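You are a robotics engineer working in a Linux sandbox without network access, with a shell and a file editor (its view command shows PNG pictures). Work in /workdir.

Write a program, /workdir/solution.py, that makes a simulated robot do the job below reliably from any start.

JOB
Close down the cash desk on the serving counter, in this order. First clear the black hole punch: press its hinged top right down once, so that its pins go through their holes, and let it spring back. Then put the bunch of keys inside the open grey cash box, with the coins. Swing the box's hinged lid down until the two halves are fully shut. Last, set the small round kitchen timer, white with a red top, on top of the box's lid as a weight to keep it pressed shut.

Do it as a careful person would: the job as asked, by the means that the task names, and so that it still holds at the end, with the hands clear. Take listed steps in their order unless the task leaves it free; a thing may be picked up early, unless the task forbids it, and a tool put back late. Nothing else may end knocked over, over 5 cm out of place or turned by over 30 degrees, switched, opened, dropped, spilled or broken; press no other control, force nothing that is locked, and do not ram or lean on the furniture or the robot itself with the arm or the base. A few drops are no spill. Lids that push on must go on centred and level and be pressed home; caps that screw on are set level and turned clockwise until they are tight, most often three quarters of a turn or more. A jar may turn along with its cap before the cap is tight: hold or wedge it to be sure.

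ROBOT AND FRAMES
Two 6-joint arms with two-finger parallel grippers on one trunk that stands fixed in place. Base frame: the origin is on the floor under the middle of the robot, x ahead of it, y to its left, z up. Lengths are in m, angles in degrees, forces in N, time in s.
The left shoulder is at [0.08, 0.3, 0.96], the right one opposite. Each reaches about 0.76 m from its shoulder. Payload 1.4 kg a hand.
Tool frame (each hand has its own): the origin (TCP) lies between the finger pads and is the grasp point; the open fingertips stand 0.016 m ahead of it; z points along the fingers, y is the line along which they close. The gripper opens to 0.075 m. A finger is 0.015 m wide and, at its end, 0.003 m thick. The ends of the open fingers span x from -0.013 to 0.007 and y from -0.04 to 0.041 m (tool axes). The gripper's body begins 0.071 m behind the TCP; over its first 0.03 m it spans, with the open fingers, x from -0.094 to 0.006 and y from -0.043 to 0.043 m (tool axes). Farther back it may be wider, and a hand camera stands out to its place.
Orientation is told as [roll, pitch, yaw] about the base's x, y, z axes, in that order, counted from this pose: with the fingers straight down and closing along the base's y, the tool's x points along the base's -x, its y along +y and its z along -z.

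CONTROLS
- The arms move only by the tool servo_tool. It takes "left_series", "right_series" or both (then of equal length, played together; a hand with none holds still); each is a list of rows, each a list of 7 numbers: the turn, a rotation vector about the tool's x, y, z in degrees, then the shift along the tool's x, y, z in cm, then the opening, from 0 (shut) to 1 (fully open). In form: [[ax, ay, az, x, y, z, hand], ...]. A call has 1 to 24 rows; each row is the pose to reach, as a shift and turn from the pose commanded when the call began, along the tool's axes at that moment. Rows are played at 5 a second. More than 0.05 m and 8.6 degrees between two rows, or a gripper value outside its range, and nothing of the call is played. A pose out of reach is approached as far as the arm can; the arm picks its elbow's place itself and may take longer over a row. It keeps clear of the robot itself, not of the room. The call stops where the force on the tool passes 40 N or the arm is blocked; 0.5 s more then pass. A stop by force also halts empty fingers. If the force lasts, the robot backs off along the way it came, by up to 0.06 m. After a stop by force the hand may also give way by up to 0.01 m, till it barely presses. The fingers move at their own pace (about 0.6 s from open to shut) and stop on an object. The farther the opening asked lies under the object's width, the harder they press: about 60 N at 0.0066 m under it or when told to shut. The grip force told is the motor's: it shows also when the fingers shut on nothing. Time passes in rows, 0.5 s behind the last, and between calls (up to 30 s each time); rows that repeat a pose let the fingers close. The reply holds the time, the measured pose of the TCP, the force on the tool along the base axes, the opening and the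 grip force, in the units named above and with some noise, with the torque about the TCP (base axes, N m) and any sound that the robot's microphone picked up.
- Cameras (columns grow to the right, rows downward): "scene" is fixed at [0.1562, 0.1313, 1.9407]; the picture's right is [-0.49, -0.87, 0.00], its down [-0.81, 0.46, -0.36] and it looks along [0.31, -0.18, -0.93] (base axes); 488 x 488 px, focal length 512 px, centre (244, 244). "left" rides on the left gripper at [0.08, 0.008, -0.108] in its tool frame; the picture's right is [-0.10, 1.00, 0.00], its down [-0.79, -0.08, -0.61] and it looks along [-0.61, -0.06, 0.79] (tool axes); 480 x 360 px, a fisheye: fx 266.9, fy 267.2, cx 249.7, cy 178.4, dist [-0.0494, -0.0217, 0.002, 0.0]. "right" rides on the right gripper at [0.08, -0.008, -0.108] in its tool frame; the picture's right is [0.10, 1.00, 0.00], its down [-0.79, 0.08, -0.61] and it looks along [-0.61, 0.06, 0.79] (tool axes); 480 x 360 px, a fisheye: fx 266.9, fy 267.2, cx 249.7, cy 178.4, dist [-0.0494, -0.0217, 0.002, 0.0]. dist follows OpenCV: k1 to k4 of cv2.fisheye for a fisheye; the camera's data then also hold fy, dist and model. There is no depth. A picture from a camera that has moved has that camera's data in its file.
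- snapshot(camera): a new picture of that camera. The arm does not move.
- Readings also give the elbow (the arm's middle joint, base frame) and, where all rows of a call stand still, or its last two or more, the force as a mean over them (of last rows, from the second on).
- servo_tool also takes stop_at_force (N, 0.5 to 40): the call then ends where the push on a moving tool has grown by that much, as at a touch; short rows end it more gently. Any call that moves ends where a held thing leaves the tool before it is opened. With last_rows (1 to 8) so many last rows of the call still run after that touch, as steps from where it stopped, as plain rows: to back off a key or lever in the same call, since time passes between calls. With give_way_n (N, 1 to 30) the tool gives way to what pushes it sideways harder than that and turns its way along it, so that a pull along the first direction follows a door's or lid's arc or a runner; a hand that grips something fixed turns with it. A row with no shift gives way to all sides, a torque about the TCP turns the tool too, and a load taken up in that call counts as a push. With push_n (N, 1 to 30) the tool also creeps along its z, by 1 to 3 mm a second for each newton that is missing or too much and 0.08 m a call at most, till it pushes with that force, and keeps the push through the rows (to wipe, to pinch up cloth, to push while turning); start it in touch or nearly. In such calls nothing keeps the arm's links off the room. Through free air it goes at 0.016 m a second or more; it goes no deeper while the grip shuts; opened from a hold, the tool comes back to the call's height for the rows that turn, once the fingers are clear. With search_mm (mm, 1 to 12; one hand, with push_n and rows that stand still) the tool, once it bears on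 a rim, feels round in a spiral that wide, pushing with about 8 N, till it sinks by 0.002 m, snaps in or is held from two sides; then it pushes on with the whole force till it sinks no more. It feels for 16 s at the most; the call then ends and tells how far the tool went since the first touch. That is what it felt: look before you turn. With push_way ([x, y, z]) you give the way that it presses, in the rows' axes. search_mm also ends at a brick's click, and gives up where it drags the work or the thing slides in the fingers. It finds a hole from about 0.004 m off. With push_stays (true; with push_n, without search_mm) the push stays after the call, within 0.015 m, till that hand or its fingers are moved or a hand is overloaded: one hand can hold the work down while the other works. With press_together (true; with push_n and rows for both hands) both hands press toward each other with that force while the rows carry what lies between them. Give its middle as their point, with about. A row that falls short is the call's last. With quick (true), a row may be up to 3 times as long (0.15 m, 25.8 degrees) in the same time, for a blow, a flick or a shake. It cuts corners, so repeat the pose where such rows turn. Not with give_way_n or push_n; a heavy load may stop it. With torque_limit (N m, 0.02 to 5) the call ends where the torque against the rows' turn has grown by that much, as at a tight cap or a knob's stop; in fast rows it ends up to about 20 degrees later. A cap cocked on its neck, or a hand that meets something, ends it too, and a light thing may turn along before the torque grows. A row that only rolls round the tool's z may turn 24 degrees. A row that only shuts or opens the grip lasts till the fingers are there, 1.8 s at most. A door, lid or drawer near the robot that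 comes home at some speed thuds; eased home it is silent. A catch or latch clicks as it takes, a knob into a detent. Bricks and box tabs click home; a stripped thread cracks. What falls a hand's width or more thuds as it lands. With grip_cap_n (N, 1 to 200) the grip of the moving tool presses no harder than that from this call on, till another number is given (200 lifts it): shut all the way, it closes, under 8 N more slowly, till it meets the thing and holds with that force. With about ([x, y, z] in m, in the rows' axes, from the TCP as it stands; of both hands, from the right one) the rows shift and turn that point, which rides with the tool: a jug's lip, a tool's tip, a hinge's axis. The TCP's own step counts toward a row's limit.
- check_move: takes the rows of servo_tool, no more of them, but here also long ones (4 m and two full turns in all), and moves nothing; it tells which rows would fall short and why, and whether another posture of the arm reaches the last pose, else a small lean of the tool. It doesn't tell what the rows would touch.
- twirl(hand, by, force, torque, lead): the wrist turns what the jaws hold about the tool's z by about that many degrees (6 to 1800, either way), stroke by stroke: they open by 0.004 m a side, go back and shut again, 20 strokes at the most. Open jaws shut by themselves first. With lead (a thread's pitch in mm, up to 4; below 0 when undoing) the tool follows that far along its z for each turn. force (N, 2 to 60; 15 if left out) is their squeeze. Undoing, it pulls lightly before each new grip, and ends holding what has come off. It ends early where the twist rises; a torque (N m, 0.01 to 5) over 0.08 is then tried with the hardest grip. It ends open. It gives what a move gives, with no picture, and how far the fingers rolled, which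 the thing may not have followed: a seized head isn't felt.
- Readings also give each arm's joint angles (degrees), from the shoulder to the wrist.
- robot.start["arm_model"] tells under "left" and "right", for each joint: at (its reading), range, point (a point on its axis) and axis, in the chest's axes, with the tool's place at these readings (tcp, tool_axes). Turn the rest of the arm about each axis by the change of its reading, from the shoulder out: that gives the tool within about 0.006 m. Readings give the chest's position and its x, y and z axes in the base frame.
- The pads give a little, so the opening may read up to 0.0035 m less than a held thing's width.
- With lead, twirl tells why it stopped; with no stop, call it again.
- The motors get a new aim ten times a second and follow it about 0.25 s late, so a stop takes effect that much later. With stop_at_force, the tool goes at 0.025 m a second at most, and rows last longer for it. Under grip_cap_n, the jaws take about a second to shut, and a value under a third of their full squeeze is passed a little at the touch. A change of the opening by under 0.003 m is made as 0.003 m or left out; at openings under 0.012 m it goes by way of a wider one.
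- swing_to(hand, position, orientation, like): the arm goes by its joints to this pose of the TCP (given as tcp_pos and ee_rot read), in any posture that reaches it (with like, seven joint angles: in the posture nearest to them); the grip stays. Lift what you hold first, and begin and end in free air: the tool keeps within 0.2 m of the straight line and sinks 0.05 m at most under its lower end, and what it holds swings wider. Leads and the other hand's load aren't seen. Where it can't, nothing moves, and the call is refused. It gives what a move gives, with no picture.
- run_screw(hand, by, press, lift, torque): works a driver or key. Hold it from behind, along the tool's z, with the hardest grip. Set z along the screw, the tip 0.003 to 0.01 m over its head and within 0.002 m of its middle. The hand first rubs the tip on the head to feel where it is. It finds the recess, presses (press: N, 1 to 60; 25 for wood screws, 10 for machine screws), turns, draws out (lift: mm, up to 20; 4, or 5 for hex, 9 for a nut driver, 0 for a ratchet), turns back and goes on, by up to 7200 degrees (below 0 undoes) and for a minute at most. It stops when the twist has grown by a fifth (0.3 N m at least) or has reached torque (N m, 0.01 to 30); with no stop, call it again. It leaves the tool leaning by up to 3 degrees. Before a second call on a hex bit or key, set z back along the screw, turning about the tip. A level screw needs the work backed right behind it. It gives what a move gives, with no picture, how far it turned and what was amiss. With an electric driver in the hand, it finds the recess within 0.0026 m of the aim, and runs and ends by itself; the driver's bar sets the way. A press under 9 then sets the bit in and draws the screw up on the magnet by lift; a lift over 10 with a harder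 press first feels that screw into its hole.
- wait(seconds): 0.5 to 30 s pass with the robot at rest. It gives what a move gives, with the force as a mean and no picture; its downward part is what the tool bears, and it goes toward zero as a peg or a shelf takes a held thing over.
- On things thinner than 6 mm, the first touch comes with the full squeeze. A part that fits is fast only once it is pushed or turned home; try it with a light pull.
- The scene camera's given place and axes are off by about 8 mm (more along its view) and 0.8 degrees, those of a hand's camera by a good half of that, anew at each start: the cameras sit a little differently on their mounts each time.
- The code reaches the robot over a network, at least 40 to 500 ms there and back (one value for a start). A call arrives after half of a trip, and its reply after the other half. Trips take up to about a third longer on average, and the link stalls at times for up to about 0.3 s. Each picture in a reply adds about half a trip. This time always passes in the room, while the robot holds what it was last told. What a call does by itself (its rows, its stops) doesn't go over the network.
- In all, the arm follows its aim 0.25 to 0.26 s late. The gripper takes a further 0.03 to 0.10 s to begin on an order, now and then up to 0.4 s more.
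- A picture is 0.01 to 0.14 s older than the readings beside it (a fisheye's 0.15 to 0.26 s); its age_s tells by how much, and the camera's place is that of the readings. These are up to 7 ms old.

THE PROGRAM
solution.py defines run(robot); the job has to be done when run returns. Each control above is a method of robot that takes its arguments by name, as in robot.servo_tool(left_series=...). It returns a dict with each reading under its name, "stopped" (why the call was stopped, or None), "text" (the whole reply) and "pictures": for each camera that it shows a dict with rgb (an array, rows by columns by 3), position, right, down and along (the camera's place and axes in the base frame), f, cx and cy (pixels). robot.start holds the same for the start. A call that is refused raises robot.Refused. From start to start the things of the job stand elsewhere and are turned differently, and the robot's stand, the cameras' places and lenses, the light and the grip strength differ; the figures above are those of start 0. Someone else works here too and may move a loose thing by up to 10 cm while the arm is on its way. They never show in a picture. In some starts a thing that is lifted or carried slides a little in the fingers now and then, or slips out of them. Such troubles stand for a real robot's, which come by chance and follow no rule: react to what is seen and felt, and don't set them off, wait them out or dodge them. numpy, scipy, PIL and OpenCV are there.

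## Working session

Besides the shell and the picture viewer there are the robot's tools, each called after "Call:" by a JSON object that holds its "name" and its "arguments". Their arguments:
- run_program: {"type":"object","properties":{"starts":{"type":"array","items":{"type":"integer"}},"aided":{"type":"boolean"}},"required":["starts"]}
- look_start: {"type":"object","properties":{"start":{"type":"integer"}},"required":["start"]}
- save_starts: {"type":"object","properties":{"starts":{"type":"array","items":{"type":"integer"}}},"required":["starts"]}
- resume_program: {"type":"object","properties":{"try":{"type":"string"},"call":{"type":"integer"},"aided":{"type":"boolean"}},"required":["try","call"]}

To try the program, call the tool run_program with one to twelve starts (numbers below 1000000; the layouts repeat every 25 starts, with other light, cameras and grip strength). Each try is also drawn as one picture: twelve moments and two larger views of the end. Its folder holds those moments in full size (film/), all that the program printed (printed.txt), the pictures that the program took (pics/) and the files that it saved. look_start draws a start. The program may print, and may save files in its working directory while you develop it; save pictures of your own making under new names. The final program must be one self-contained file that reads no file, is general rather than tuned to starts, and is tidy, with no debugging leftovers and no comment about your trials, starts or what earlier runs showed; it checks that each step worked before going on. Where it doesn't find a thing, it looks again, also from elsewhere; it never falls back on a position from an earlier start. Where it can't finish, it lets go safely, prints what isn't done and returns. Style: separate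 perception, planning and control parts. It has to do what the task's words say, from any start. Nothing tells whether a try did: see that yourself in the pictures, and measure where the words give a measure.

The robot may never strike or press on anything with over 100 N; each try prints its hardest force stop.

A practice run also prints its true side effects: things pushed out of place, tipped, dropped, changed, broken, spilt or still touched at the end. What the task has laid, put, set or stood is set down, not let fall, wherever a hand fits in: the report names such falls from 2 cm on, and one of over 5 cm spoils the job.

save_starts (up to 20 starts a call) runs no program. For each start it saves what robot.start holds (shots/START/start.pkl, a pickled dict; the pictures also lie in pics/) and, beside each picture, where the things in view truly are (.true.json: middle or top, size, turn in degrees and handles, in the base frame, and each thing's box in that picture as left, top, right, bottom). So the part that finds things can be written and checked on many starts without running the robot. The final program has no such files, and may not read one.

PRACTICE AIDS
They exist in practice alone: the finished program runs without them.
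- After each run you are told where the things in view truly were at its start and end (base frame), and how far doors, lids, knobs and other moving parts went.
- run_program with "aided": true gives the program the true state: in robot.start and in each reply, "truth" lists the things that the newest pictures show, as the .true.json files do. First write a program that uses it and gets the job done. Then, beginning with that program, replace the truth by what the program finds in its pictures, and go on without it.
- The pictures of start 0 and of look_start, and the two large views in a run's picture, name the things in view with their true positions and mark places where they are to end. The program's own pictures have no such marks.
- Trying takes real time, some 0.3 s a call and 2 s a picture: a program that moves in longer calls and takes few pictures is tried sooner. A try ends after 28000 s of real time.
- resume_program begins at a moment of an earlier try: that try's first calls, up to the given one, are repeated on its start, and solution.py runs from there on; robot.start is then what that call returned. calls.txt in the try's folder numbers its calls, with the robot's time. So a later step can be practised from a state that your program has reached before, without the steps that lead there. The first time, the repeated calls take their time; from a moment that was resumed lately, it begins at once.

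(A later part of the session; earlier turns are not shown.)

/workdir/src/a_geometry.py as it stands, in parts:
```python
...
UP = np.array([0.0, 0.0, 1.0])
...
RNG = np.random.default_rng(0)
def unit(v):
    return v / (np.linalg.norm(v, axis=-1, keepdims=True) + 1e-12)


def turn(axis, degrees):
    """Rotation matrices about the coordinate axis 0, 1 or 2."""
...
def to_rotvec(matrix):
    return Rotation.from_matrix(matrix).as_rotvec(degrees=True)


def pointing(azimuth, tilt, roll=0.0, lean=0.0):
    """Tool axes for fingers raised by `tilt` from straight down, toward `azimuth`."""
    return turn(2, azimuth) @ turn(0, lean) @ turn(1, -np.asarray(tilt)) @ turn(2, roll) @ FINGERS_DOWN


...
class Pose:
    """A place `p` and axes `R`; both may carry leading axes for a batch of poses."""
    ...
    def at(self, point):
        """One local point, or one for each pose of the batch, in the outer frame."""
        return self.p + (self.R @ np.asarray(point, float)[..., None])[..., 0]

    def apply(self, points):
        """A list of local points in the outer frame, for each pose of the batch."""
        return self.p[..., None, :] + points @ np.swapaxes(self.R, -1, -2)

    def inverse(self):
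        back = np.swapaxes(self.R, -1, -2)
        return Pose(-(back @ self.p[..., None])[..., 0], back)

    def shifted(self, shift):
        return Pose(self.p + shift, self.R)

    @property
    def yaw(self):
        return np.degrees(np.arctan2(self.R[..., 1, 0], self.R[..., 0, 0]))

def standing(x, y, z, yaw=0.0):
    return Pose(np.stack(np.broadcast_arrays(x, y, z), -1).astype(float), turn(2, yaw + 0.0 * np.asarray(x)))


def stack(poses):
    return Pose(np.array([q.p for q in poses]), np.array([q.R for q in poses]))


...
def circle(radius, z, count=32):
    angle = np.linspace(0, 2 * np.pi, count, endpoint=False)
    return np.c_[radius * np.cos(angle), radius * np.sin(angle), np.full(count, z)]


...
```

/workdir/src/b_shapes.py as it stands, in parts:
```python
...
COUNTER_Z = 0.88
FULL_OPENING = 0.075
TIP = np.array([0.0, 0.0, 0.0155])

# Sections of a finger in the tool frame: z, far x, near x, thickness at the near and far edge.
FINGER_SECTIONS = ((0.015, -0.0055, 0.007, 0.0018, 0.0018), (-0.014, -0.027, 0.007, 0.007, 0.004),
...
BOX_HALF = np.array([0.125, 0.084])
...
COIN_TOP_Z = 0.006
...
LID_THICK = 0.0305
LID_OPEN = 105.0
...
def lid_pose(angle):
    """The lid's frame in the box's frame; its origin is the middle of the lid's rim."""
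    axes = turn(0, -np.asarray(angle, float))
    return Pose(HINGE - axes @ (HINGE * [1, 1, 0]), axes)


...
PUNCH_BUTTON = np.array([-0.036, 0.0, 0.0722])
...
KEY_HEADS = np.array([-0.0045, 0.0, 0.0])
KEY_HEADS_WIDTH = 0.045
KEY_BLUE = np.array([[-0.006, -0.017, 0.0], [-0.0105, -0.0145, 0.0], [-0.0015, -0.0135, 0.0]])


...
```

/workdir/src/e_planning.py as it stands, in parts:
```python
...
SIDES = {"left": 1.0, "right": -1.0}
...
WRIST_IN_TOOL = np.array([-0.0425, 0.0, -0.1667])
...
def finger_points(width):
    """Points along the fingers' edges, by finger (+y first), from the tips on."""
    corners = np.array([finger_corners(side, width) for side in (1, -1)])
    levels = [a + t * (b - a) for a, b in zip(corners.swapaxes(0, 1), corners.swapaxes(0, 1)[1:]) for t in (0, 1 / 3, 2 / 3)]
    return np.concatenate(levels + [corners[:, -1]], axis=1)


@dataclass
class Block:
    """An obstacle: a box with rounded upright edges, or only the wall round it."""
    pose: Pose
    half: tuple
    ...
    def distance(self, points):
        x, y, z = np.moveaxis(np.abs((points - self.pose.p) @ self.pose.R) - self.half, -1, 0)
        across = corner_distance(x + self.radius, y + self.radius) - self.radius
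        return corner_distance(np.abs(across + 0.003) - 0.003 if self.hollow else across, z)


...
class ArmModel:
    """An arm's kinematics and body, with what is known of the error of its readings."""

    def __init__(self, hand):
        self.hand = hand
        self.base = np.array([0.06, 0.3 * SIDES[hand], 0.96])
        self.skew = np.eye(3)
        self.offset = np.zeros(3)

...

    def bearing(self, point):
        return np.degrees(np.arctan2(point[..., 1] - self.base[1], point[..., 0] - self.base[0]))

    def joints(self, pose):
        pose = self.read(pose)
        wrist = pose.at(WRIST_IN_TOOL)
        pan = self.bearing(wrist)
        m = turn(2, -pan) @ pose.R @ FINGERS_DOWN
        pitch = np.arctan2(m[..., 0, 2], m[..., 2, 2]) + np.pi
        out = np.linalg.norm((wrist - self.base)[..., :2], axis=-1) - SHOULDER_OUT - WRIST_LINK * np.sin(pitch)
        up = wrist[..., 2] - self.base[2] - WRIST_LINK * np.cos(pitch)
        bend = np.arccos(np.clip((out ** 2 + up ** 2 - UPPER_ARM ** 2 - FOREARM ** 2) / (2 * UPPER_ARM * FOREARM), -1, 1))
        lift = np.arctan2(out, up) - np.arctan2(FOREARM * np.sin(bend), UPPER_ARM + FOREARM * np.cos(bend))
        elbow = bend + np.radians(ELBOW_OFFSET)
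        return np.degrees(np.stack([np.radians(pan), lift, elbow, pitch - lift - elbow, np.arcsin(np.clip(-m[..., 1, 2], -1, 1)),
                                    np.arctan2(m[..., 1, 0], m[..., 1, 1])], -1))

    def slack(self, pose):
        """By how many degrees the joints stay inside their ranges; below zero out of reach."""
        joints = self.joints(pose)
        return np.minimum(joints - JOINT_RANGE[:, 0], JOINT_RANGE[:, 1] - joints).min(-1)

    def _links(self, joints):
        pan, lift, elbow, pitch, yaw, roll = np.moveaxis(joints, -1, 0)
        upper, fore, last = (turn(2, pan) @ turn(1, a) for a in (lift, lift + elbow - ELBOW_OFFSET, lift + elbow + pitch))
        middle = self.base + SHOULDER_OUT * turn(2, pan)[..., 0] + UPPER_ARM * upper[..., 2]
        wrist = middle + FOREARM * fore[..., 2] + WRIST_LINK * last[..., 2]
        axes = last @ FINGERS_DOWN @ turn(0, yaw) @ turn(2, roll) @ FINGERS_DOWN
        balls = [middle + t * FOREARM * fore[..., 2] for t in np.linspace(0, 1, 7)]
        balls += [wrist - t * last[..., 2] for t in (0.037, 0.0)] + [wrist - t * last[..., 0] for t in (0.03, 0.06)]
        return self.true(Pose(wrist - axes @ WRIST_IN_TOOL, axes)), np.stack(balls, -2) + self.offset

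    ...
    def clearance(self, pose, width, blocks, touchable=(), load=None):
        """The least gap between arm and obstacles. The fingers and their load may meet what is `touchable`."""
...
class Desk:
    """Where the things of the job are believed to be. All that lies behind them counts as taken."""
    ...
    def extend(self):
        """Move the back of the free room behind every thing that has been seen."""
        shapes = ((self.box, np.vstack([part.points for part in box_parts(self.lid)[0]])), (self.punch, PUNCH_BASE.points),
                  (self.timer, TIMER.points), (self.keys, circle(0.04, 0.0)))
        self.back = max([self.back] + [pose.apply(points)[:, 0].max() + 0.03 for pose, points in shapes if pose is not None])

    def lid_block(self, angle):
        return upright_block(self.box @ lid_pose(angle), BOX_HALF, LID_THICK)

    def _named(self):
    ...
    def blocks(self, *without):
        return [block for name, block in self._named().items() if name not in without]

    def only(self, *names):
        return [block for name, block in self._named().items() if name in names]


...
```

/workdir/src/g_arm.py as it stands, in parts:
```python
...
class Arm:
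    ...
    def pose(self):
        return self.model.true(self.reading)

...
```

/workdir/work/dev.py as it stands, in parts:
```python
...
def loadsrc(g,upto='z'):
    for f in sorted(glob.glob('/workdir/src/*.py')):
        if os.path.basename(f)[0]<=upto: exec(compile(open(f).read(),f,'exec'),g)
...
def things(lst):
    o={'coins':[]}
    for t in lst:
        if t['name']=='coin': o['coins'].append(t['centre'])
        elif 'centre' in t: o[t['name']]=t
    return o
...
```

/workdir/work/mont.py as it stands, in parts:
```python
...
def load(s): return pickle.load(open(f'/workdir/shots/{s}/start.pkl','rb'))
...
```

```bash
cd /workdir/work; cat > an_err3.py <<'EOF'
from dev import *; loadsrc(globals(),'e')
from scipy.optimize import least_squares
np.set_printoptions(precision=1,suppress=True,linewidth=200,sign=' ')
out=pickle.load(open('err.pkl','rb'))
for key,D in out.items():
    D=[d for d in D if d[5]>.45]; a=ArmModel(key[1])
    q=np.array([d[0] for d in D]); TT=Pose(np.array([d[3] for d in D]),np.array([d[4] for d in D]))
    def res(x,use):
        k={};i=0
        for n,m in use: k[n]=x[i:i+m]; i+=m
        z=np.zeros(3)
        P=a.pose(q+k['off']*[1,2,2,3.5,2,2.5])
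        P=Pose(P.p+k.get('shift',z)*.008+P.R@k.get('tool',z)*.003+turn(2,q[:,0])@k.get('pan',z)*.008,P.R)
        e=np.c_[(P.p-TT.p)*1000,to_rotvec(P.R@TT.R.swapaxes(1,2))]
        return e
    for use in ([('off',6)],[('off',6),('shift',3)],[('off',6),('pan',3)],[('off',6),('shift',3),('tool',3)]):
        n=sum(m for _,m in use)
        def solve(idx): return least_squares(lambda x:np.r_[(res(x,use)[idx]/[2.5,2.5,2.5,.5,.5,.5]).ravel(),x],np.zeros(n)).x
        x=solve(np.arange(len(q))); e=res(x,use); cv=[]
        for m in (1,2,4):
            ee=[]
            for t in range(12):
                idx=RNG.permutation(len(q)); ee.append(res(solve(idx[:m]),use)[idx[m:]])
            ee=np.sqrt((np.vstack(ee)**2).mean(0)); cv.append((np.sqrt((ee[:3]**2).mean()).round(1).item(),np.sqrt((ee[3:]**2).mean()).round(2).item()))
        print(key,[u for u,_ in use],np.sqrt((e**2).mean(0)),cv,x[6:])
EOF
OMP_NUM_THREADS=1 python3 an_err3.py
```

```text
(0, 'left') ['off'] [ 5.   3.1  3.9  0.4  0.8  0.5] [(5.4, 0.75), (5.1, 0.73), (4.5, 0.68)] []
(0, 'left') ['off', 'shift'] [ 4.4  3.4  3.6  0.5  0.8  0.5] [(6.4, 0.93), (5.0, 0.71), (4.8, 0.71)] [-0.6 -0.1  0.7]
(0, 'left') ['off', 'pan'] [ 4.4  3.3  3.6  0.5  0.8  0.5] [(6.4, 0.94), (4.7, 0.74), (4.8, 0.71)] [-0.6 -0.5  0.7]
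(0, 'left') ['off', 'shift', 'tool'] [ 4.4  2.7  3.2  0.5  0.8  0.5] [(8.1, 1.11), (4.8, 0.75), (4.8, 0.68)] [-0.4 -0.2  0.7  0.9  0.  -0.1]
(0, 'right') ['off'] [ 4.1  4.   4.6  0.3  0.6  0.6] [(6.0, 0.92), (5.6, 0.78), (4.7, 0.6)] []
(0, 'right') ['off', 'shift'] [ 2.7  2.   2.5  0.3  0.6  0.6] [(4.7, 0.87), (3.4, 0.65), (3.3, 0.59)] [ 1.5  0.2 -0.2]
(0, 'right') ['off', 'pan'] [ 3.4  4.6  2.5  0.3  0.6  0.6] [(6.1, 0.9), (4.9, 0.69), (4.4, 0.58)] [ 1.2 -0.2 -0.1]
(0, 'right') ['off', 'shift', 'tool'] [ 2.3  1.8  2.3  0.3  0.6  0.6] [(5.2, 1.1), (3.5, 0.64), (3.1, 0.6)] [ 1.3  0.1  0.1  0.7 -0.   0.6]
(3, 'left') ['off'] [ 2.2  2.1  2.5  0.5  0.4  0.3] [(3.4, 0.54), (2.8, 0.51), (2.5, 0.46)] []
(3, 'left') ['off', 'shift'] [ 2.1  1.9  2.6  0.4  0.4  0.3] [(3.3, 0.59), (3.1, 0.54), (2.7, 0.47)] [ 0.3  0.5  0.6]
(3, 'left') ['off', 'pan'] [ 1.8  1.9  2.6  0.4  0.4  0.3] [(3.4, 0.6), (2.9, 0.5), (2.6, 0.47)] [-0.2  0.7  0.7]
(3, 'left') ['off', 'shift', 'tool'] [ 2.1  1.8  2.4  0.4  0.4  0.3] [(3.0, 0.59), (3.0, 0.5), (2.8, 0.47)] [ 0.2  0.6  0.8  0.3  0.1  0.8]
(3, 'right') ['off'] [ 4.3  3.5  4.9  0.4  0.5  0.5] [(7.4, 0.92), (5.4, 0.66), (4.7, 0.6)] []
(3, 'right') ['off', 'shift'] [ 2.5  2.9  2.6  0.4  0.5  0.5] [(4.9, 0.82), (3.6, 0.67), (3.6, 0.57)] [ 1.1  0.6 -0.2]
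(3, 'right') ['off', 'pan'] [ 2.9  3.5  2.4  0.4  0.5  0.5] [(5.9, 0.83), (4.5, 0.56), (3.6, 0.52)] [ 1.4  0.4 -0.3]
(3, 'right') ['off', 'shift', 'tool'] [ 1.8  1.8  2.1  0.4  0.5  0.5] [(4.8, 0.78), (3.5, 0.61), (3.4, 0.52)] [ 1.5  0.7 -0.6  0.8  0.  -1.1]
```

```bash
cd /workdir; python3 - <<'EOF'
p='/workdir/src/e_planning.py'; s=open(p).read()
old=s[s.index('    def __init__(self, hand):'):s.index('    def bearing(')]
new='''    def __init__(self, hand, joint_error=np.zeros(6), shift=np.zeros(3)):
        self.hand = hand
        self.joint_error = joint_error
        self.base = np.array([0.06, 0.3 * SIDES[hand], 0.96]) + shift

    def true(self, read):
        return self.pose(ArmModel(self.hand).joints(read))

    def read(self, true):
        return ArmModel(self.hand).pose(self.joints(true))

'''
s=s.replace(old,new)
s=s.replace("        pose = self.read(pose)\n        wrist","        wrist")
s=s.replace("np.arctan2(m[..., 1, 0], m[..., 1, 1])], -1))","np.arctan2(m[..., 1, 0], m[..., 1, 1])], -1)) - self.joint_error")
s=s.replace("np.moveaxis(joints, -1, 0)","np.moveaxis(joints + self.joint_error, -1, 0)")
s=s.replace("return self.true(Pose(wrist - axes @ WRIST_IN_TOOL, axes)), np.stack(balls, -2) + self.offset","return Pose(wrist - axes @ WRIST_IN_TOOL, axes), np.stack(balls, -2)")
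open(p,'w').write(s)
p='/workdir/src/a_geometry.py'; s=open(p).read()
s=s.replace('''def stack(poses):
    return Pose(np.array([q.p for q in poses]), np.array([q.R for q in poses]))
''','''def stack(poses, axis=0):
    return Pose(np.stack([q.p for q in poses], axis), np.stack([q.R for q in poses], axis))


def combinations(*choices):
    """Every combination of the choices, as one flat array for each of them."""
    return [part.ravel() for part in np.meshgrid(*choices, indexing="ij")]
''')
s=s.replace('''    def shifted(self, shift):
        return Pose(self.p + shift, self.R)
''','''    def shifted(self, shift):
        return Pose(self.p + shift, self.R)

    def backed(self, distance):
        return self.shifted(-distance * self.R[..., 2])
''')
open(p,'w').write(s)
EOF
cat > src/f_plans.py <<'EOF'


@dataclass
class Plan:
    """Tool poses for one hand, from the approach on, and what they cost (infinite: no plan)."""
    hand: str = None
    poses: Pose = None
    cost: float = np.inf


def cheapest(plans):
    return min(plans, key=lambda plan: plan.cost, default=Plan())


def shortage(value, ample, least):
    """A cost that is 0 from `ample` on, rises to 4 at `least` and is infinite below."""
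    return np.where(value < least, np.inf, 4 * (np.maximum(ample - value, 0) / (ample - least)) ** 2)


def path_costs(arm, paths, cost, width, blocks, touchable=(), load=None, least=0.005):
    """Add to the cost of each path (candidate, pose) what it lacks in reach and in room."""
    cost = cost + shortage(arm.slack(paths).min(1), 6.0, 0.5)
    reached = np.flatnonzero(np.isfinite(cost))
    for part in np.array_split(reached, 1 + len(reached) // 500):
        cost[part] += shortage(arm.clearance(paths[part], width, blocks, touchable, load).min(1), least + 0.015, least)
    return cost


def best_path(arm, paths, cost, *arguments, **options):
    cost = path_costs(arm, paths, cost, *arguments, **options)
    return Plan(arm.hand, paths[cost.argmin()], cost.min())


def resting_on(pose, points, level):
    """The poses moved up or down till the lowest of these tool points is at `level`."""
    return pose.shifted((level - pose.apply(points)[..., 2].min(-1))[..., None] * UP)


def plan_views(arm, desk, points, distances, count, near=None):
    """Poses from which the hand's camera sees these points past the fingers: close to `near`, or far apart."""
    tries, middle = 6000, points.mean(0)
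    axes = pointing(arm.bearing(middle) + RNG.uniform(-45, 45, tries), RNG.uniform(0, 60, tries), RNG.uniform(-100, 100, tries))
    ahead = RNG.uniform([-0.02, -0.07, distances[0]], [0.04, 0.07, distances[1]], (tries, 3))
    poses = Pose(middle - (axes @ ahead[..., None])[..., 0], axes)
    x, y, z = np.moveaxis(poses.inverse().apply(points) - CAMERA_IN_TOOL, -1, 0)
    in_view = (x < 0) & (-x < 0.65 * z) & (np.abs(y) < z)
    hidden = desk.lid_block(desk.lid).distance(
        poses.at(CAMERA_IN_TOOL)[:, None] * (1 - SIGHT_LINE) + (middle * [1, 1, 0] + (COUNTER_Z + 0.02) * UP) * SIGHT_LINE).min(1) < 0
    cost = shortage(in_view.mean(1), 0.9, 0.45) + 2.0 * (hidden & (desk.lid > 45))
    cost = path_costs(arm, poses[:, None], cost, FULL_OPENING, desk.blocks(), least=0.025)
    joints, chosen = arm.joints(poses), []
    liking = 0.0 if near is None else -np.linalg.norm(joints - arm.joints(near), axis=1) / 20
    while len(chosen) < count and np.isfinite(cost.min()):
        chosen.append(np.argmin(cost - liking))
        liking = np.linalg.norm(joints[:, None] - joints[chosen], axis=-1).min(1).clip(0, 90) / 20
    return [poses[i] for i in chosen]


def plan_press(arm, desk, point, stroke, *pressed):
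    """Shut fingers that look at `point`, stand over it, touch it and push it by `stroke`."""
    swing, tilt = combinations(np.arange(-40, 41, 10.0), np.arange(0, 56, 3.0))
    axes = pointing(arm.bearing(point) + swing, tilt)
    touch = resting_on(Pose(point - axes @ TIP, axes), finger_points(0.0).reshape(-1, 3), point[2])
    paths = stack([touch.backed(0.04).shifted(0.01 * UP), touch.shifted(0.015 * UP), touch, touch.shifted(stroke)], 1)
    return best_path(arm, paths, tilt / 15 + (swing / 25) ** 2, 0.0, desk.blocks(*pressed), desk.only(*pressed))


def plan_key_drop(arm, desk, keys_in_tool, width, heights=(0.0,)):
    """Lower the held keys onto the floor of the box, about as level as they lay."""
    u, v, heading, pitch, slant = combinations(np.arange(-0.075, 0.08, 0.025), np.arange(-0.036, 0.04, 0.018),
                                               np.arange(-180, 180, 15.0), (-16, -8, 0, 8, 16), (0.0, 0.6))
    level = keys_in_tool.R.T
    axes = turn(2, heading) @ level @ turn(1, -pitch)
    load = keys_in_tool.apply(KEY_OUTLINE)
    down = Pose(desk.box.apply(np.c_[u, v, 0 * u]) - axes @ keys_in_tool.p, axes)
    down = resting_on(down, np.vstack([load, finger_points(width)[:, :4].reshape(-1, 3)]), desk.box.p[2] + COIN_TOP_Z + 0.004)
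    way = UP - slant[:, None] * axes[..., 2] * [1, 1, 0] / np.abs(axes[:, 2, 2:])
    paths = stack([down.shifted(height * way) for height in (0.07, 0.035, 0.0)], 1)
    cost = (u / 0.08) ** 2 + (v / 0.05) ** 2 + (pitch / 12) ** 2
    return best_path(arm, paths, cost, width + 0.012, desk.blocks("counter"), desk.only("counter"), load)


def plan_key_grasp(arm, desk, avoid=()):
    """Fingertips on the counter, either side of the keys' heads. Turns listed in `avoid` have failed."""
    twist, flip, tilt, lean = combinations(np.arange(-40, 41, 10.0), (0, 180), np.arange(-45, 51, 2.5), (-8, -4, -2, 0, 2, 4, 8))
    axes = pointing(desk.keys.yaw + twist + flip, tilt, lean=lean)
    grasp = resting_on(Pose(desk.keys.at(KEY_HEADS) - axes @ TIP, axes), finger_points(KEY_HEADS_WIDTH)[:, :4].reshape(-1, 3),
                       desk.keys.p[2])
    cost = (twist / 20) ** 2 + np.abs(tilt) / 25 + (lean / 3) ** 2
    paths = stack([grasp.backed(0.06), grasp.backed(0.03), grasp], 1)
    return best_path(arm, paths, cost, KEY_OPENING, desk.blocks("counter"), desk.only("counter"))


def timer_grasps(arm, desk, tilt, height):
    swing = np.arange(-70, 71, 7.0)
    axes = pointing(arm.bearing(desk.timer.p) + swing, tilt + 0 * swing)
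    grasp = Pose(np.tile(desk.timer.p + height * UP, (len(swing), 1)), axes)
    paths = stack([grasp.backed(0.075), grasp.backed(0.04), grasp, grasp.shifted(0.015 * UP)], 1)
    return best_path(arm, paths, (swing / 50) ** 2, FULL_OPENING, desk.blocks("counter", "timer"), desk.only("counter", "timer"))


def plan_timer_drop(arm, desk, timer_in_tool):
    """Stand the held timer on the shut lid, beside the handle, and draw the fingers back."""
    u, v, heading = combinations(np.arange(-0.08, 0.081, 0.01), (-TIMER_BESIDE, TIMER_BESIDE), np.arange(-180, 180, 7.5))
    spots = (desk.box @ lid_pose(0.0)).apply(np.c_[u, v, np.full(len(u), LID_THICK)])
    down = Pose(spots, turn(2, heading)) @ timer_in_tool.inverse()
    paths = stack([down.shifted(0.025 * UP), down, down.backed(0.04), down.backed(0.075)], 1)
    return best_path(arm, paths, (u / 0.035) ** 2, FULL_OPENING, desk.blocks("lid", "timer", "walls"), desk.only("lid", "walls"), least=0.003)


def plan_timer_grasp(arm, desk):
    """A grasp round the timer's steel base with which it can also be stood on the lid."""
    plans = []
    for tilt, height in zip(*combinations(np.arange(15, 56, 2.5), (0.024, 0.03))):
        plan = timer_grasps(arm, desk, tilt, height)
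        if np.isfinite(plan.cost):
            drop = plan_timer_drop(arm, desk, plan.poses[2].inverse() @ desk.timer)
            plans.append(replace(plan, cost=plan.cost + drop.cost + tilt / 60 + 100 * (height - 0.024)))
    return cheapest(plans)


# Frames on the lid's free edges: x along the edge, y inward, z out of the lid's top.
LID_EDGES = ([standing(side * BOX_HALF[0], v, 0, 90 * side) for side in (1, -1) for v in (-0.058, -0.03)]
             + [standing(u, -BOX_HALF[1], 0) for u in (-0.095, -0.055, 0.055, 0.095)])


def lid_holds(edge, axes, width, pushing):
    """Tool poses with the fingers round this edge, and the play that they leave it.

    `pushing` runs from 1 (the upper finger lies on the lid) to 0 (the lid lies on the lower one).
    Shut fingers both lie on top.
    """
    local = finger_points(width) @ (axes.swapaxes(1, 2) @ edge.R)[:, None]
    order = np.argsort(local[:, :, :4, 2].mean(2), axis=1)
    lower, upper = (local[np.arange(len(local)), order[:, i]] for i in (0, 1))
    inward = LID_BITE - np.minimum(lower[:, :4, 1].mean(1), upper[:, :4, 1].mean(1) + 0.03 * (pushing == 0))
    if width == 0:
        upper = np.concatenate([lower, upper], 1)
    roof = np.where(upper[..., 1] + inward[:, None] > -0.004, upper[..., 2], 1).min(1)
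    floor = np.where(lower[..., 1] + inward[:, None] > -0.004, lower[..., 2], -1).max(1)
    play = np.minimum(roof - floor - LID_THICK, 0.045) if width else np.full(len(roof), 0.045)
    rise = (LID_THICK - roof if pushing else -floor - play) + (1 - pushing) * play
    return Pose(edge.apply(np.c_[0 * rise, inward, rise]), axes), play


def plan_lid_swing(arm, desk, edge, angles, width):
    """Lead the lid through these angles by one edge; the first two poses bring the fingers round it."""
    swing, tilt, roll = combinations(np.arange(-75, 76, 12.5), np.arange(20, 96, 12.5), np.arange(-120, 121, 15.0))
    axes = pointing(arm.bearing(desk.box.p) + swing, tilt, roll)
    stages = [(angles[0], 0.5)] + [(a, np.clip((a - 50) / 25, 0, 1) if width else 1.0) for a in angles[1:]]
    layers, total = [], None
    for angle, pushing in stages:
        poses, play = lid_holds(desk.box @ lid_pose(angle) @ edge, axes, width, pushing)
        paths = poses[:, None] if layers else stack([poses.backed(0.06), poses], 1)
        cost = shortage(play, 0.03, 0.014)
        cost = path_costs(arm, paths, cost, width, desk.blocks("lid", "handle"), [desk.lid_block(angle)])
        usable = np.isfinite(cost)
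        if not usable.any():
            return Plan()
        poses, cost, joints, came_from = poses[usable], cost[usable], arm.joints(poses[usable]), None
        if layers:
            steps = np.linalg.norm(joints[:, None] - layers[-1][1], axis=-1)
            ways = total + np.where(steps < 40, (steps / 20) ** 2, np.inf)
            came_from, cost = ways.argmin(1), cost + ways.min(1)
        layers.append((poses, joints, came_from))
        total = cost
    chain, index = [], total.argmin()
    for poses, _, came_from in layers[::-1]:
        chain.insert(0, poses[index])
        index = None if came_from is None else came_from[index]
    return Plan(arm.hand, stack([chain[0].backed(0.06)] + chain), total.min())
EOF
python3 - <<'EOF'
p='/workdir/src/b_shapes.py'; s=open(p).read()
s=s.replace("TIP = np.array([0.0, 0.0, 0.0155])\n","TIP = np.array([0.0, 0.0, 0.0155])\nCAMERA_IN_TOOL = np.array([0.08, 0.0, -0.108])\n")
s=s.replace("KEY_HEADS_WIDTH = 0.045\n","KEY_HEADS_WIDTH = 0.045\nKEY_OUTLINE = np.vstack([circle(0.036, z, 12) for z in (0.0, 0.007)])\n")
open(p,'w').write(s)
p='/workdir/src/f_plans.py'; s=open(p).read()
s=s.replace('''

@dataclass
class Plan:''','''

KEY_OPENING = 0.066
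TIMER_BESIDE = 0.045
LID_BITE = 0.016
SIGHT_LINE = np.linspace(0, 0.9, 16)[:, None]


@dataclass
class Plan:''',1)
open(p,'w').write(s)
EOF
cat > work/t_plan.py <<'EOF'
from dev import *; loadsrc(globals(),'f')
np.set_printoptions(precision=0,suppress=True,linewidth=200)
def desk_of(s):
    T=true(s)
    for h in ('left','right'):
        f=f'/workdir/shots/{s}/pics/000_{h}.true.json'
        T={**things(json.load(open(f))['things']),**T}
    for k in (s+25,s-25):
        if 0<=k<40: T={**true(k),**T}
    P=lambda n,y=0: standing(*T[n]['centre'][:2],.88,T[n]['yaw']+y) if n in T else None
    d=Desk(P('cash box'),LID_OPEN,P('hole punch',90),P('kitchen timer'),P('bunch of keys')); d.extend(); return d
A={h:ArmModel(h) for h in SIDES}
def tilt(P): return np.degrees(np.arccos(-P.R[...,2,2]))
if __name__=='__main__':
  for s in map(int,sys.argv[2:]):
    d=desk_of(s); t=time.time(); o=f'{s:2d} yaw {d.box.yaw:4.0f}'
    if 'p' in sys.argv[1]:
        p=cheapest(plan_press(a,d,d.punch.at(PUNCH_BUTTON),-.02*UP,'punch') for a in A.values()); o+=f' | punch {p.hand[0]} {p.cost:.1f} t{tilt(p.poses[2]):.0f}'
    if 'k' in sys.argv[1] and d.keys is not None:
        p=plan_key_grasp(A['right'],d); g=p.poses[2]; k=g.inverse()@d.keys
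        q=plan_key_drop(A['right'],d,k,.045)
        o+=f' | keys {p.cost:.1f} t{tilt(g):.0f} tw{(k.inverse().yaw+90)%180-90:.0f} ln{np.degrees(g.R[2,1]):.0f} drop {q.cost:.1f} t{tilt(q.poses[2]):.0f} {1000*d.box.inverse().at(q.poses[2].p)[:2]}'
    if 't' in sys.argv[1] and d.timer is not None:
        d.lid=0
        for a in A.values():
            p=plan_timer_grasp(a,d)
            if np.isfinite(p.cost):
                q=plan_timer_drop(a,d,p.poses[2].inverse()@d.timer)
                o+=f' | timer {a.hand[0]} {p.cost:.1f} t{tilt(p.poses[2]):.0f} h{1000*(p.poses[2].p[2]-.88):.0f} {1000*d.box.inverse().at(q.poses[1].p)[:2]}'
        d.lid=105
    if 'l' in sys.argv[1]:
        def best(a0,a1,w):
            r=[(plan_lid_swing(a,d,e,np.linspace(a0,a1,1+int(np.ceil((a0-a1)/7.5))),w),i) for a in A.values() for i,e in enumerate(LID_EDGES)]
            r=sorted([x for x in r if np.isfinite(x[0].cost)],key=lambda x:x[0].cost)
            return ' '.join(f'{p.hand[0]}{i}:{p.cost:.0f}' for p,i in r[:3])
        f=best(105,14,.075); o+=' | fork '+f
        if not f: o+=' | hook '+best(105,82,0)+' | fork85 '+best(85,14,.075)
    print(o,f'{time.time()-t:.0f}s',flush=True)
EOF
cd work; export OMP_NUM_THREADS=1; (python3 t_plan.py pkt $(seq 0 12) > o1.txt 2>&1 &  python3 t_plan.py pkt $(seq 13 24) > o2.txt 2>&1; wait); cat o1.txt o2.txt
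```

```text
 0 yaw  -93 | punch l 1.0 t15 | keys 0.0 t0 tw0 ln0 drop 1.9 t16 [30. -7.] | timer l 3.6 t30 h30 [-20. -45.] 1s
 1 yaw -125 | punch l 0.6 t9 | keys 2.5 t5 tw10 ln2 drop 0.2 t5 [ 22. -23.] | timer l 0.7 t35 h24 [  0. -45.] | timer r 0.4 t25 h24 [-0. 45.] 2s
 2 yaw  101 | punch l 1.2 t18 | keys 0.2 t0 tw-10 ln0 drop inf t16 [-74. -36.] | timer l 2.1 t48 h30 [20. 45.] | timer r 4.2 t50 h24 [-0. 45.] 1s
 3 yaw -176 | punch l 1.0 t15 | keys 0.9 t23 tw0 ln0 drop 0.0 t23 [ 1. -0.] | timer l 5.0 t50 h30 [ 50. -45.] | timer r 0.8 t38 h24 [  0. -45.] 1s
 4 yaw  -96 | punch l 1.0 t15 | keys 0.0 t0 tw0 ln0 drop 2.0 t16 [ 25. -18.] | timer l 2.8 t48 h30 [-40. -45.] | timer r 1.0 t32 h24 [ -0. -45.] 1s
 5 yaw    7 | punch l 1.0 t15 | keys 0.2 t5 tw0 ln0 drop 0.5 t13 [-33.   1.] | timer l 1.2 t40 h24 [-10.  45.] | timer r 0.8 t32 h24 [ 0. 45.] 1s
 6 yaw    4 | punch l 1.4 t21 | keys 0.5 t13 tw0 ln0 drop 0.7 t20 [-35. -17.] | timer l 2.3 t48 h30 [-30.  45.] 0s
 7 yaw   20 | punch l 1.4 t21 | keys 0.7 t18 tw-0 ln0 drop 0.5 t25 [-27.   1.] | timer l 2.8 t48 h30 [-30.  45.] 0s
 8 yaw  174 | punch l 1.0 t15 | keys 1.5 t38 tw0 ln0 drop 0.1 t38 [30.  1.] | timer l 2.0 t48 h30 [ 10. -45.] | timer r 1.1 t45 h24 [ -0. -45.] 1s
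 9 yaw   62 | punch l 1.2 t18 | keys 0.5 t13 tw-0 ln0 drop 1.9 t28 [-28.   1.] | timer l 3.7 t43 h24 [-0. 45.] 0s
10 yaw -169 | punch l 0.6 t9 | keys 0.4 t10 tw0 ln0 drop 0.0 t10 [7. 1.] | timer l 0.9 t30 h24 [  0. -45.] | timer r 0.9 t30 h24 [  0. -45.] 2s
11 yaw   61 | punch l 1.2 t18 | keys 1.9 t23 tw20 ln0 drop 0.4 t23 [-52.  -1.] | timer l 1.5 t45 h24 [-0. 45.] | timer r 1.5 t48 h30 [ -0. -45.] 1s
12 yaw   43 | punch l 1.0 t15 | keys 0.1 t0 tw0 ln0 drop 1.2 t8 [-57.  18.] | timer l 2.7 t48 h24 [-10.  45.] | timer r 0.5 t30 h24 [  0. -45.] 1s
13 yaw  -86 | punch l 1.0 t15 | keys 0.2 t5 tw0 ln0 drop 0.4 t13 [ 2. -8.] | timer l 1.8 t43 h24 [-20. -45.] | timer r 0.9 t30 h24 [ -0. -45.] 1s
14 yaw   96 | punch l 1.0 t15 | keys 1.1 t25 tw-0 ln0 drop inf t41 [-77. -51.] | timer l 1.5 t45 h24 [10. 45.] | timer r 0.9 t28 h24 [-0. 45.] 1s
15 yaw   85 | punch l 1.0 t15 | keys 0.8 t13 tw10 ln0 drop 1.9 t20 [-58.   6.] | timer l 4.5 t50 h30 [50. 45.] | timer r 0.4 t23 h24 [-0. 45.] 1s
16 yaw  -94 | punch l 1.0 t15 | keys 0.0 t0 tw0 ln0 drop 2.3 t16 [ 55. -25.] 0s
17 yaw    4 | punch l 1.0 t15 | keys 0.4 t10 tw0 ln0 drop 0.5 t18 [-34.   3.] | timer l 2.3 t48 h30 [-20.  45.] | timer r 0.9 t38 h24 [-10.  45.] 1s
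18 yaw   10 | punch l 1.0 t15 | keys 0.3 t8 tw0 ln0 drop 0.5 t15 [-34.   2.] | timer l 1.9 t45 h24 [-10.  45.] | timer r 1.0 t45 h24 [ 0. 45.] 1s
19 yaw -176 | punch l 1.0 t15 | keys 0.6 t15 tw0 ln0 drop 0.0 t15 [-0.  0.] | timer l 1.7 t45 h24 [ -0. -45.] | timer r 1.1 t45 h24 [ -0. -45.] 1s
20 yaw -137 | punch l 0.8 t12 | keys 0.4 t10 tw-0 ln0 drop 0.0 t10 [-2.  0.] | timer l 2.5 t40 h24 [ -0. -45.] | timer r 1.7 t40 h24 [-0. 45.] 2s
21 yaw    8 | punch l 1.2 t18 | keys 0.1 t0 tw-0 ln0 drop inf t16 [-67. -37.] | timer l 1.4 t45 h24 [-20.  45.] | timer r 3.0 t50 h30 [ -0. -45.] 1s
22 yaw  -86 | punch l 1.2 t18 | keys 0.9 t23 tw0 ln0 drop 0.1 t23 [ 27. -10.] | timer l 1.6 t48 h30 [-10. -45.] | timer r 0.8 t38 h24 [ -0. -45.] 1s
23 yaw   17 | punch l 1.0 t15 | keys 0.0 t0 tw0 ln0 drop 1.8 t8 [-52.  -6.] | timer l 3.3 t48 h24 [-0. 45.] | timer r 2.0 t43 h24 [-10.  45.] 1s
24 yaw   21 | punch l 1.4 t21 | keys 0.9 t20 tw0 ln0 drop 0.1 t20 [-34.   4.] | timer l 2.2 t48 h30 [-30.  45.] | timer r 1.4 t45 h30 [  0. -45.] 1s
```

```bash
cd /workdir/work; export OMP_NUM_THREADS=1; (python3 t_plan.py l $(seq 0 12) > o1.txt 2>&1 &  python3 t_plan.py l $(seq 13 24) > o2.txt 2>&1; wait); cat o1.txt o2.txt; python3 - <<'EOF'
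from t_plan import *
np.set_printoptions(precision=3)
for s in (2,14,21,16):
    d=desk_of(s); print(s,*[(n,getattr(d,n).p[:2],round(float(getattr(d,n).yaw))) for n in ('box','punch','timer','keys') if getattr(d,n) is not None],d.back)
EOF
```

```text
 0 yaw  -93 | fork r1:4 r0:5 l2:13 1s
 1 yaw -125 | fork r1:3 r7:4 r0:4 1s
 2 yaw  101 | fork l1:3 l7:4 l0:4 1s
 3 yaw -176 | fork r6:4 r1:4 r7:4 1s
 4 yaw  -96 | fork r1:9 r0:10 r7:35 0s
 5 yaw    7 | fork r5:4 r4:4 r3:5 1s
 6 yaw    4 | fork r3:3 r2:4 r4:4 1s
 7 yaw   20 | fork r3:3 r2:3 r4:3 1s
 8 yaw  174 | fork r1:3 r0:4 r7:5 0s
 9 yaw   62 | fork r3:3 r2:3 r4:3 1s
10 yaw -169 | fork r1:4 r0:6 r6:7 1s
11 yaw   61 | fork r3:3 r2:3 r4:3 1s
12 yaw   43 | fork r3:3 r2:3 r4:4 1s
13 yaw  -86 | fork l2:5 l3:6 l4:8 1s
14 yaw   96 | fork l1:3 l0:4 r3:7 1s
15 yaw   85 | fork r3:6 r2:6 l0:7 1s
16 yaw  -94 | fork r1:6 r0:7 l2:13 1s
17 yaw    4 | fork r5:4 r4:4 r3:4 1s
18 yaw   10 | fork r5:4 r4:4 r3:4 1s
19 yaw -176 | fork r1:3 r0:4 r7:4 1s
20 yaw -137 | fork r1:3 r0:4 r7:4 1s
21 yaw    8 | fork r4:4 r3:5 r2:5 1s
22 yaw  -86 | fork l2:8 l3:8 r1:8 0s
23 yaw   17 | fork r4:4 r5:4 r3:4 1s
24 yaw   21 | fork r3:3 r2:3 r4:3 1s
2 ('box', array([ 0.544, -0.105]), 101) ('punch', array([0.57, 0.26]), 0) ('timer', array([0.568, 0.128]), -108) ('keys', array([ 0.496, -0.31 ]), -96) 0.6782089088825299
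14 ('box', array([ 0.528, -0.107]), 96) ('punch', array([0.52, 0.21]), 0) ('timer', array([0.453, 0.093]), -64) ('keys', array([ 0.599, -0.328]), 54) 0.6689691614496289
21 ('box', array([ 0.568, -0.035]), 8) ('punch', array([0.57, 0.26]), 0) ('timer', array([0.543, 0.127]), -57) ('keys', array([ 0.502, -0.221]), -58) 0.731943144962781
16 ('box', array([ 0.55, -0.1 ]), -94) ('punch', array([0.52, 0.21]), 0) ('timer', array([0.554, 0.093]), -119) ('keys', array([ 0.459, -0.344]), 88) 0.7424357090040539
```

```bash
cd /workdir/work; export OMP_NUM_THREADS=1; python3 - <<'EOF'
from t_plan import *
np.set_printoptions(precision=0)
d=desk_of(16); d.lid=0
for h,a in A.items():
  for tl in (20,25,30,35,40,45,50):
    swing=np.arange(-70,71,7.); axes=pointing(a.bearing(d.timer.p)+swing,tl+0*swing); g=Pose(np.tile(d.timer.p+.03*UP,(len(swing),1)),axes)
    P=stack([g.backed(.075),g.backed(.04),g,g.shifted(.015*UP)],1); sl=a.slack(P).min(1)
    c=a.clearance(P,.075,d.blocks('counter','timer'),d.only('counter','timer')).min(1); c[sl<.5]=-1; i=c.argmax()
    q=plan_timer_drop(a,d,g[i].inverse()@d.timer)
    print(h,tl,swing[i],round(c[i]*1000),{n:round(1000*a.clearance(P[i],.075,[b]).min()) for n,b in d._named().items()},round(q.cost,1))
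EOF
```

```text
left 20 -70.0 -1000 {'counter': 14, 'back': 116, 'robot': 157, 'walls': 45, 'lid': 32, 'handle': 80, 'punch': 9, 'timer': 7} inf
left 25 28.0 3 {'counter': 13, 'back': 128, 'robot': 113, 'walls': 13, 'lid': 3, 'handle': 79, 'punch': 4, 'timer': 7} inf
left 30 28.0 1 {'counter': 14, 'back': 138, 'robot': 101, 'walls': 12, 'lid': 1, 'handle': 80, 'punch': 4, 'timer': 7} inf
left 35 28.0 1 {'counter': 14, 'back': 148, 'robot': 96, 'walls': 11, 'lid': 1, 'handle': 81, 'punch': 4, 'timer': 7} 6.6
left 40 28.0 0 {'counter': 14, 'back': 158, 'robot': 92, 'walls': 9, 'lid': 0, 'handle': 82, 'punch': 3, 'timer': 7} 1.3
left 45 28.0 -1 {'counter': 14, 'back': 167, 'robot': 88, 'walls': 7, 'lid': -1, 'handle': 83, 'punch': 3, 'timer': 7} 0.1
left 50 28.0 -1 {'counter': 12, 'back': 170, 'robot': 84, 'walls': 5, 'lid': -1, 'handle': 84, 'punch': 4, 'timer': 7} 0.0
right 20 -70.0 -1000 {'counter': 14, 'back': 105, 'robot': 76, 'walls': 20, 'lid': 9, 'handle': 64, 'punch': -1, 'timer': 7} 9.1
right 25 -70.0 -1000 {'counter': 13, 'back': 112, 'robot': 69, 'walls': 22, 'lid': 12, 'handle': 68, 'punch': -3, 'timer': 7} 0.1
right 30 -70.0 -1000 {'counter': 14, 'back': 120, 'robot': 63, 'walls': 24, 'lid': 15, 'handle': 73, 'punch': -5, 'timer': 7} 0.0
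right 35 -70.0 -1000 {'counter': 14, 'back': 127, 'robot': 57, 'walls': 25, 'lid': 18, 'handle': 79, 'punch': -6, 'timer': 7} 0.0
right 40 -70.0 -1000 {'counter': 14, 'back': 135, 'robot': 51, 'walls': 26, 'lid': 20, 'handle': 84, 'punch': -9, 'timer': 7} 0.0
right 45 -21.0 -8 {'counter': 14, 'back': 155, 'robot': 47, 'walls': 5, 'lid': -8, 'handle': 70, 'punch': 14, 'timer': 7} 0.0
right 50 -35.0 0 {'counter': 12, 'back': 171, 'robot': 32, 'walls': 6, 'lid': 0, 'handle': 83, 'punch': 2, 'timer': 7} 0.0
```

```bash
cd /workdir/work; export OMP_NUM_THREADS=1; python3 - <<'EOF'
from t_plan import *
np.set_printoptions(precision=0)
a=A['right']
for s in (2,14,21,0):
  d=desk_of(s); g=plan_key_grasp(a,d).poses[2]; k=g.inverse()@d.keys; print('start',s,'grasp tilt',tilt(g).round(),g.R[:,2].round(2)*100)
  for tl in (0,10,15,20,25,30,35,40,45,50):
    u,v,hd,ln=combinations(np.arange(-.08,.081,.016),np.arange(-.04,.041,.016),np.arange(-180,180,7.5),(-10,0,10))
    axes=pointing(hd,tl+0*hd,lean=ln); down=Pose(d.box.apply(np.c_[u,v,0*u+.012])-axes@TIP,axes)
    way=unit(UP-.5*axes[...,2])
    P=stack([down.shifted(h*way) for h in (.07,.035,0)],1); ok=a.slack(P).min(1)>1
    if not ok.any(): continue
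    P=P[ok]; c=a.clearance(P,.057,d.blocks('counter'),d.only('counter'),circle(.036,.012,12)).min(1); i=c.argmax()
    print('  ',tl,round(c[i]*1000),1000*u[ok][i].round(3),1000*v[ok][i].round(3),hd[ok][i],ln[ok][i],{n:round(1000*a.clearance(P[i],.057,[b]).min()) for n,b in d._named().items() if n in('walls','lid','back','timer')})
EOF
```

```text
start 2 grasp tilt 0.0 [   0.    0. -100.]
   0 9 -64.0 8.0 -90.0 10 {'back': 68, 'walls': 14, 'lid': 9, 'timer': 174}
   10 10 -64.0 8.0 105.0 -10 {'back': 72, 'walls': 16, 'lid': 10, 'timer': 195}
   15 12 -64.0 8.0 90.0 -10 {'back': 71, 'walls': 12, 'lid': 12, 'timer': 206}
   20 11 -48.0 8.0 97.5 -10 {'back': 70, 'walls': 12, 'lid': 11, 'timer': 202}
   25 11 -64.0 -8.0 75.0 -10 {'back': 65, 'walls': 17, 'lid': 11, 'timer': 214}
   30 9 -48.0 8.0 67.5 0 {'back': 63, 'walls': 13, 'lid': 9, 'timer': 215}
   35 6 -32.0 8.0 75.0 0 {'back': 63, 'walls': 10, 'lid': 6, 'timer': 218}
   40 3 -64.0 8.0 90.0 -10 {'back': 66, 'walls': 3, 'lid': 3, 'timer': 261}
   45 2 -64.0 8.0 90.0 -10 {'back': 64, 'walls': 2, 'lid': 4, 'timer': 263}
   50 1 -64.0 8.0 67.5 10 {'back': 57, 'walls': 1, 'lid': 8, 'timer': 256}
start 14 grasp tilt 25.0 [ 25.  34. -91.]
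   0 16 -64.0 8.0 -90.0 10 {'back': 81, 'walls': 16, 'lid': 16, 'timer': 146}
   10 15 -64.0 8.0 97.5 -10 {'back': 85, 'walls': 15, 'lid': 16, 'timer': 168}
   15 15 -48.0 8.0 97.5 -10 {'back': 84, 'walls': 15, 'lid': 16, 'timer': 164}
   20 15 -64.0 8.0 105.0 -10 {'back': 75, 'walls': 18, 'lid': 15, 'timer': 194}
   25 15 -64.0 -8.0 75.0 -10 {'back': 77, 'walls': 19, 'lid': 15, 'timer': 180}
   30 13 -48.0 8.0 67.5 0 {'back': 74, 'walls': 13, 'lid': 13, 'timer': 181}
   35 10 -64.0 -8.0 82.5 -10 {'back': 75, 'walls': 13, 'lid': 10, 'timer': 207}
   40 9 -48.0 8.0 75.0 0 {'back': 74, 'walls': 9, 'lid': 9, 'timer': 204}
   45 8 -48.0 8.0 90.0 0 {'back': 49, 'walls': 11, 'lid': 8, 'timer': 218}
   50 4 -48.0 8.0 90.0 0 {'back': 49, 'walls': 5, 'lid': 10, 'timer': 218}
start 21 grasp tilt 0.0 [   0.    0. -100.]
   0 16 -48.0 -24.0 -90.0 10 {'back': 151, 'walls': 16, 'lid': 16, 'timer': 89}
   10 7 -64.0 -8.0 -37.5 10 {'back': 148, 'walls': 7, 'lid': 25, 'timer': 112}
   15 17 -64.0 -8.0 -7.5 10 {'back': 150, 'walls': 18, 'lid': 56, 'timer': 119}
   20 32 -48.0 8.0 0.0 10 {'back': 151, 'walls': 33, 'lid': 41, 'timer': 102}
   25 32 -32.0 8.0 0.0 10 {'back': 146, 'walls': 32, 'lid': 39, 'timer': 96}
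   30 31 -32.0 -8.0 15.0 -10 {'back': 152, 'walls': 31, 'lid': 34, 'timer': 84}
   35 31 -16.0 8.0 90.0 -10 {'back': 126, 'walls': 31, 'lid': 58, 'timer': 120}
   40 29 0.0 8.0 82.5 -10 {'back': 122, 'walls': 29, 'lid': 60, 'timer': 115}
   45 18 -32.0 -8.0 0.0 0 {'back': 188, 'walls': 19, 'lid': 35, 'timer': 104}
   50 4 -48.0 -8.0 7.5 0 {'back': 203, 'walls': 7, 'lid': 42, 'timer': 114}
start 0 grasp tilt 0.0 [   0.    0. -100.]
   0 29 0.0 8.0 -90.0 10 {'back': 126, 'walls': 29, 'lid': 46, 'timer': 77}
   10 31 32.0 8.0 97.5 -10 {'back': 131, 'walls': 31, 'lid': 43, 'timer': 119}
   15 33 32.0 8.0 97.5 -10 {'back': 129, 'walls': 33, 'lid': 41, 'timer': 130}
   20 36 16.0 8.0 -7.5 10 {'back': 121, 'walls': 39, 'lid': 36, 'timer': 127}
   25 36 16.0 8.0 0.0 0 {'back': 133, 'walls': 36, 'lid': 45, 'timer': 118}
   30 35 -32.0 8.0 -7.5 10 {'back': 140, 'walls': 35, 'lid': 58, 'timer': 76}
   35 35 -32.0 8.0 0.0 0 {'back': 152, 'walls': 35, 'lid': 68, 'timer': 71}
   40 29 -48.0 8.0 7.5 10 {'back': 156, 'walls': 29, 'lid': 66, 'timer': 72}
   45 18 -48.0 8.0 0.0 0 {'back': 174, 'walls': 20, 'lid': 78, 'timer': 57}
   50 4 -80.0 -40.0 105.0 0 {'back': 104, 'walls': 8, 'lid': 36, 'timer': 59}
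```

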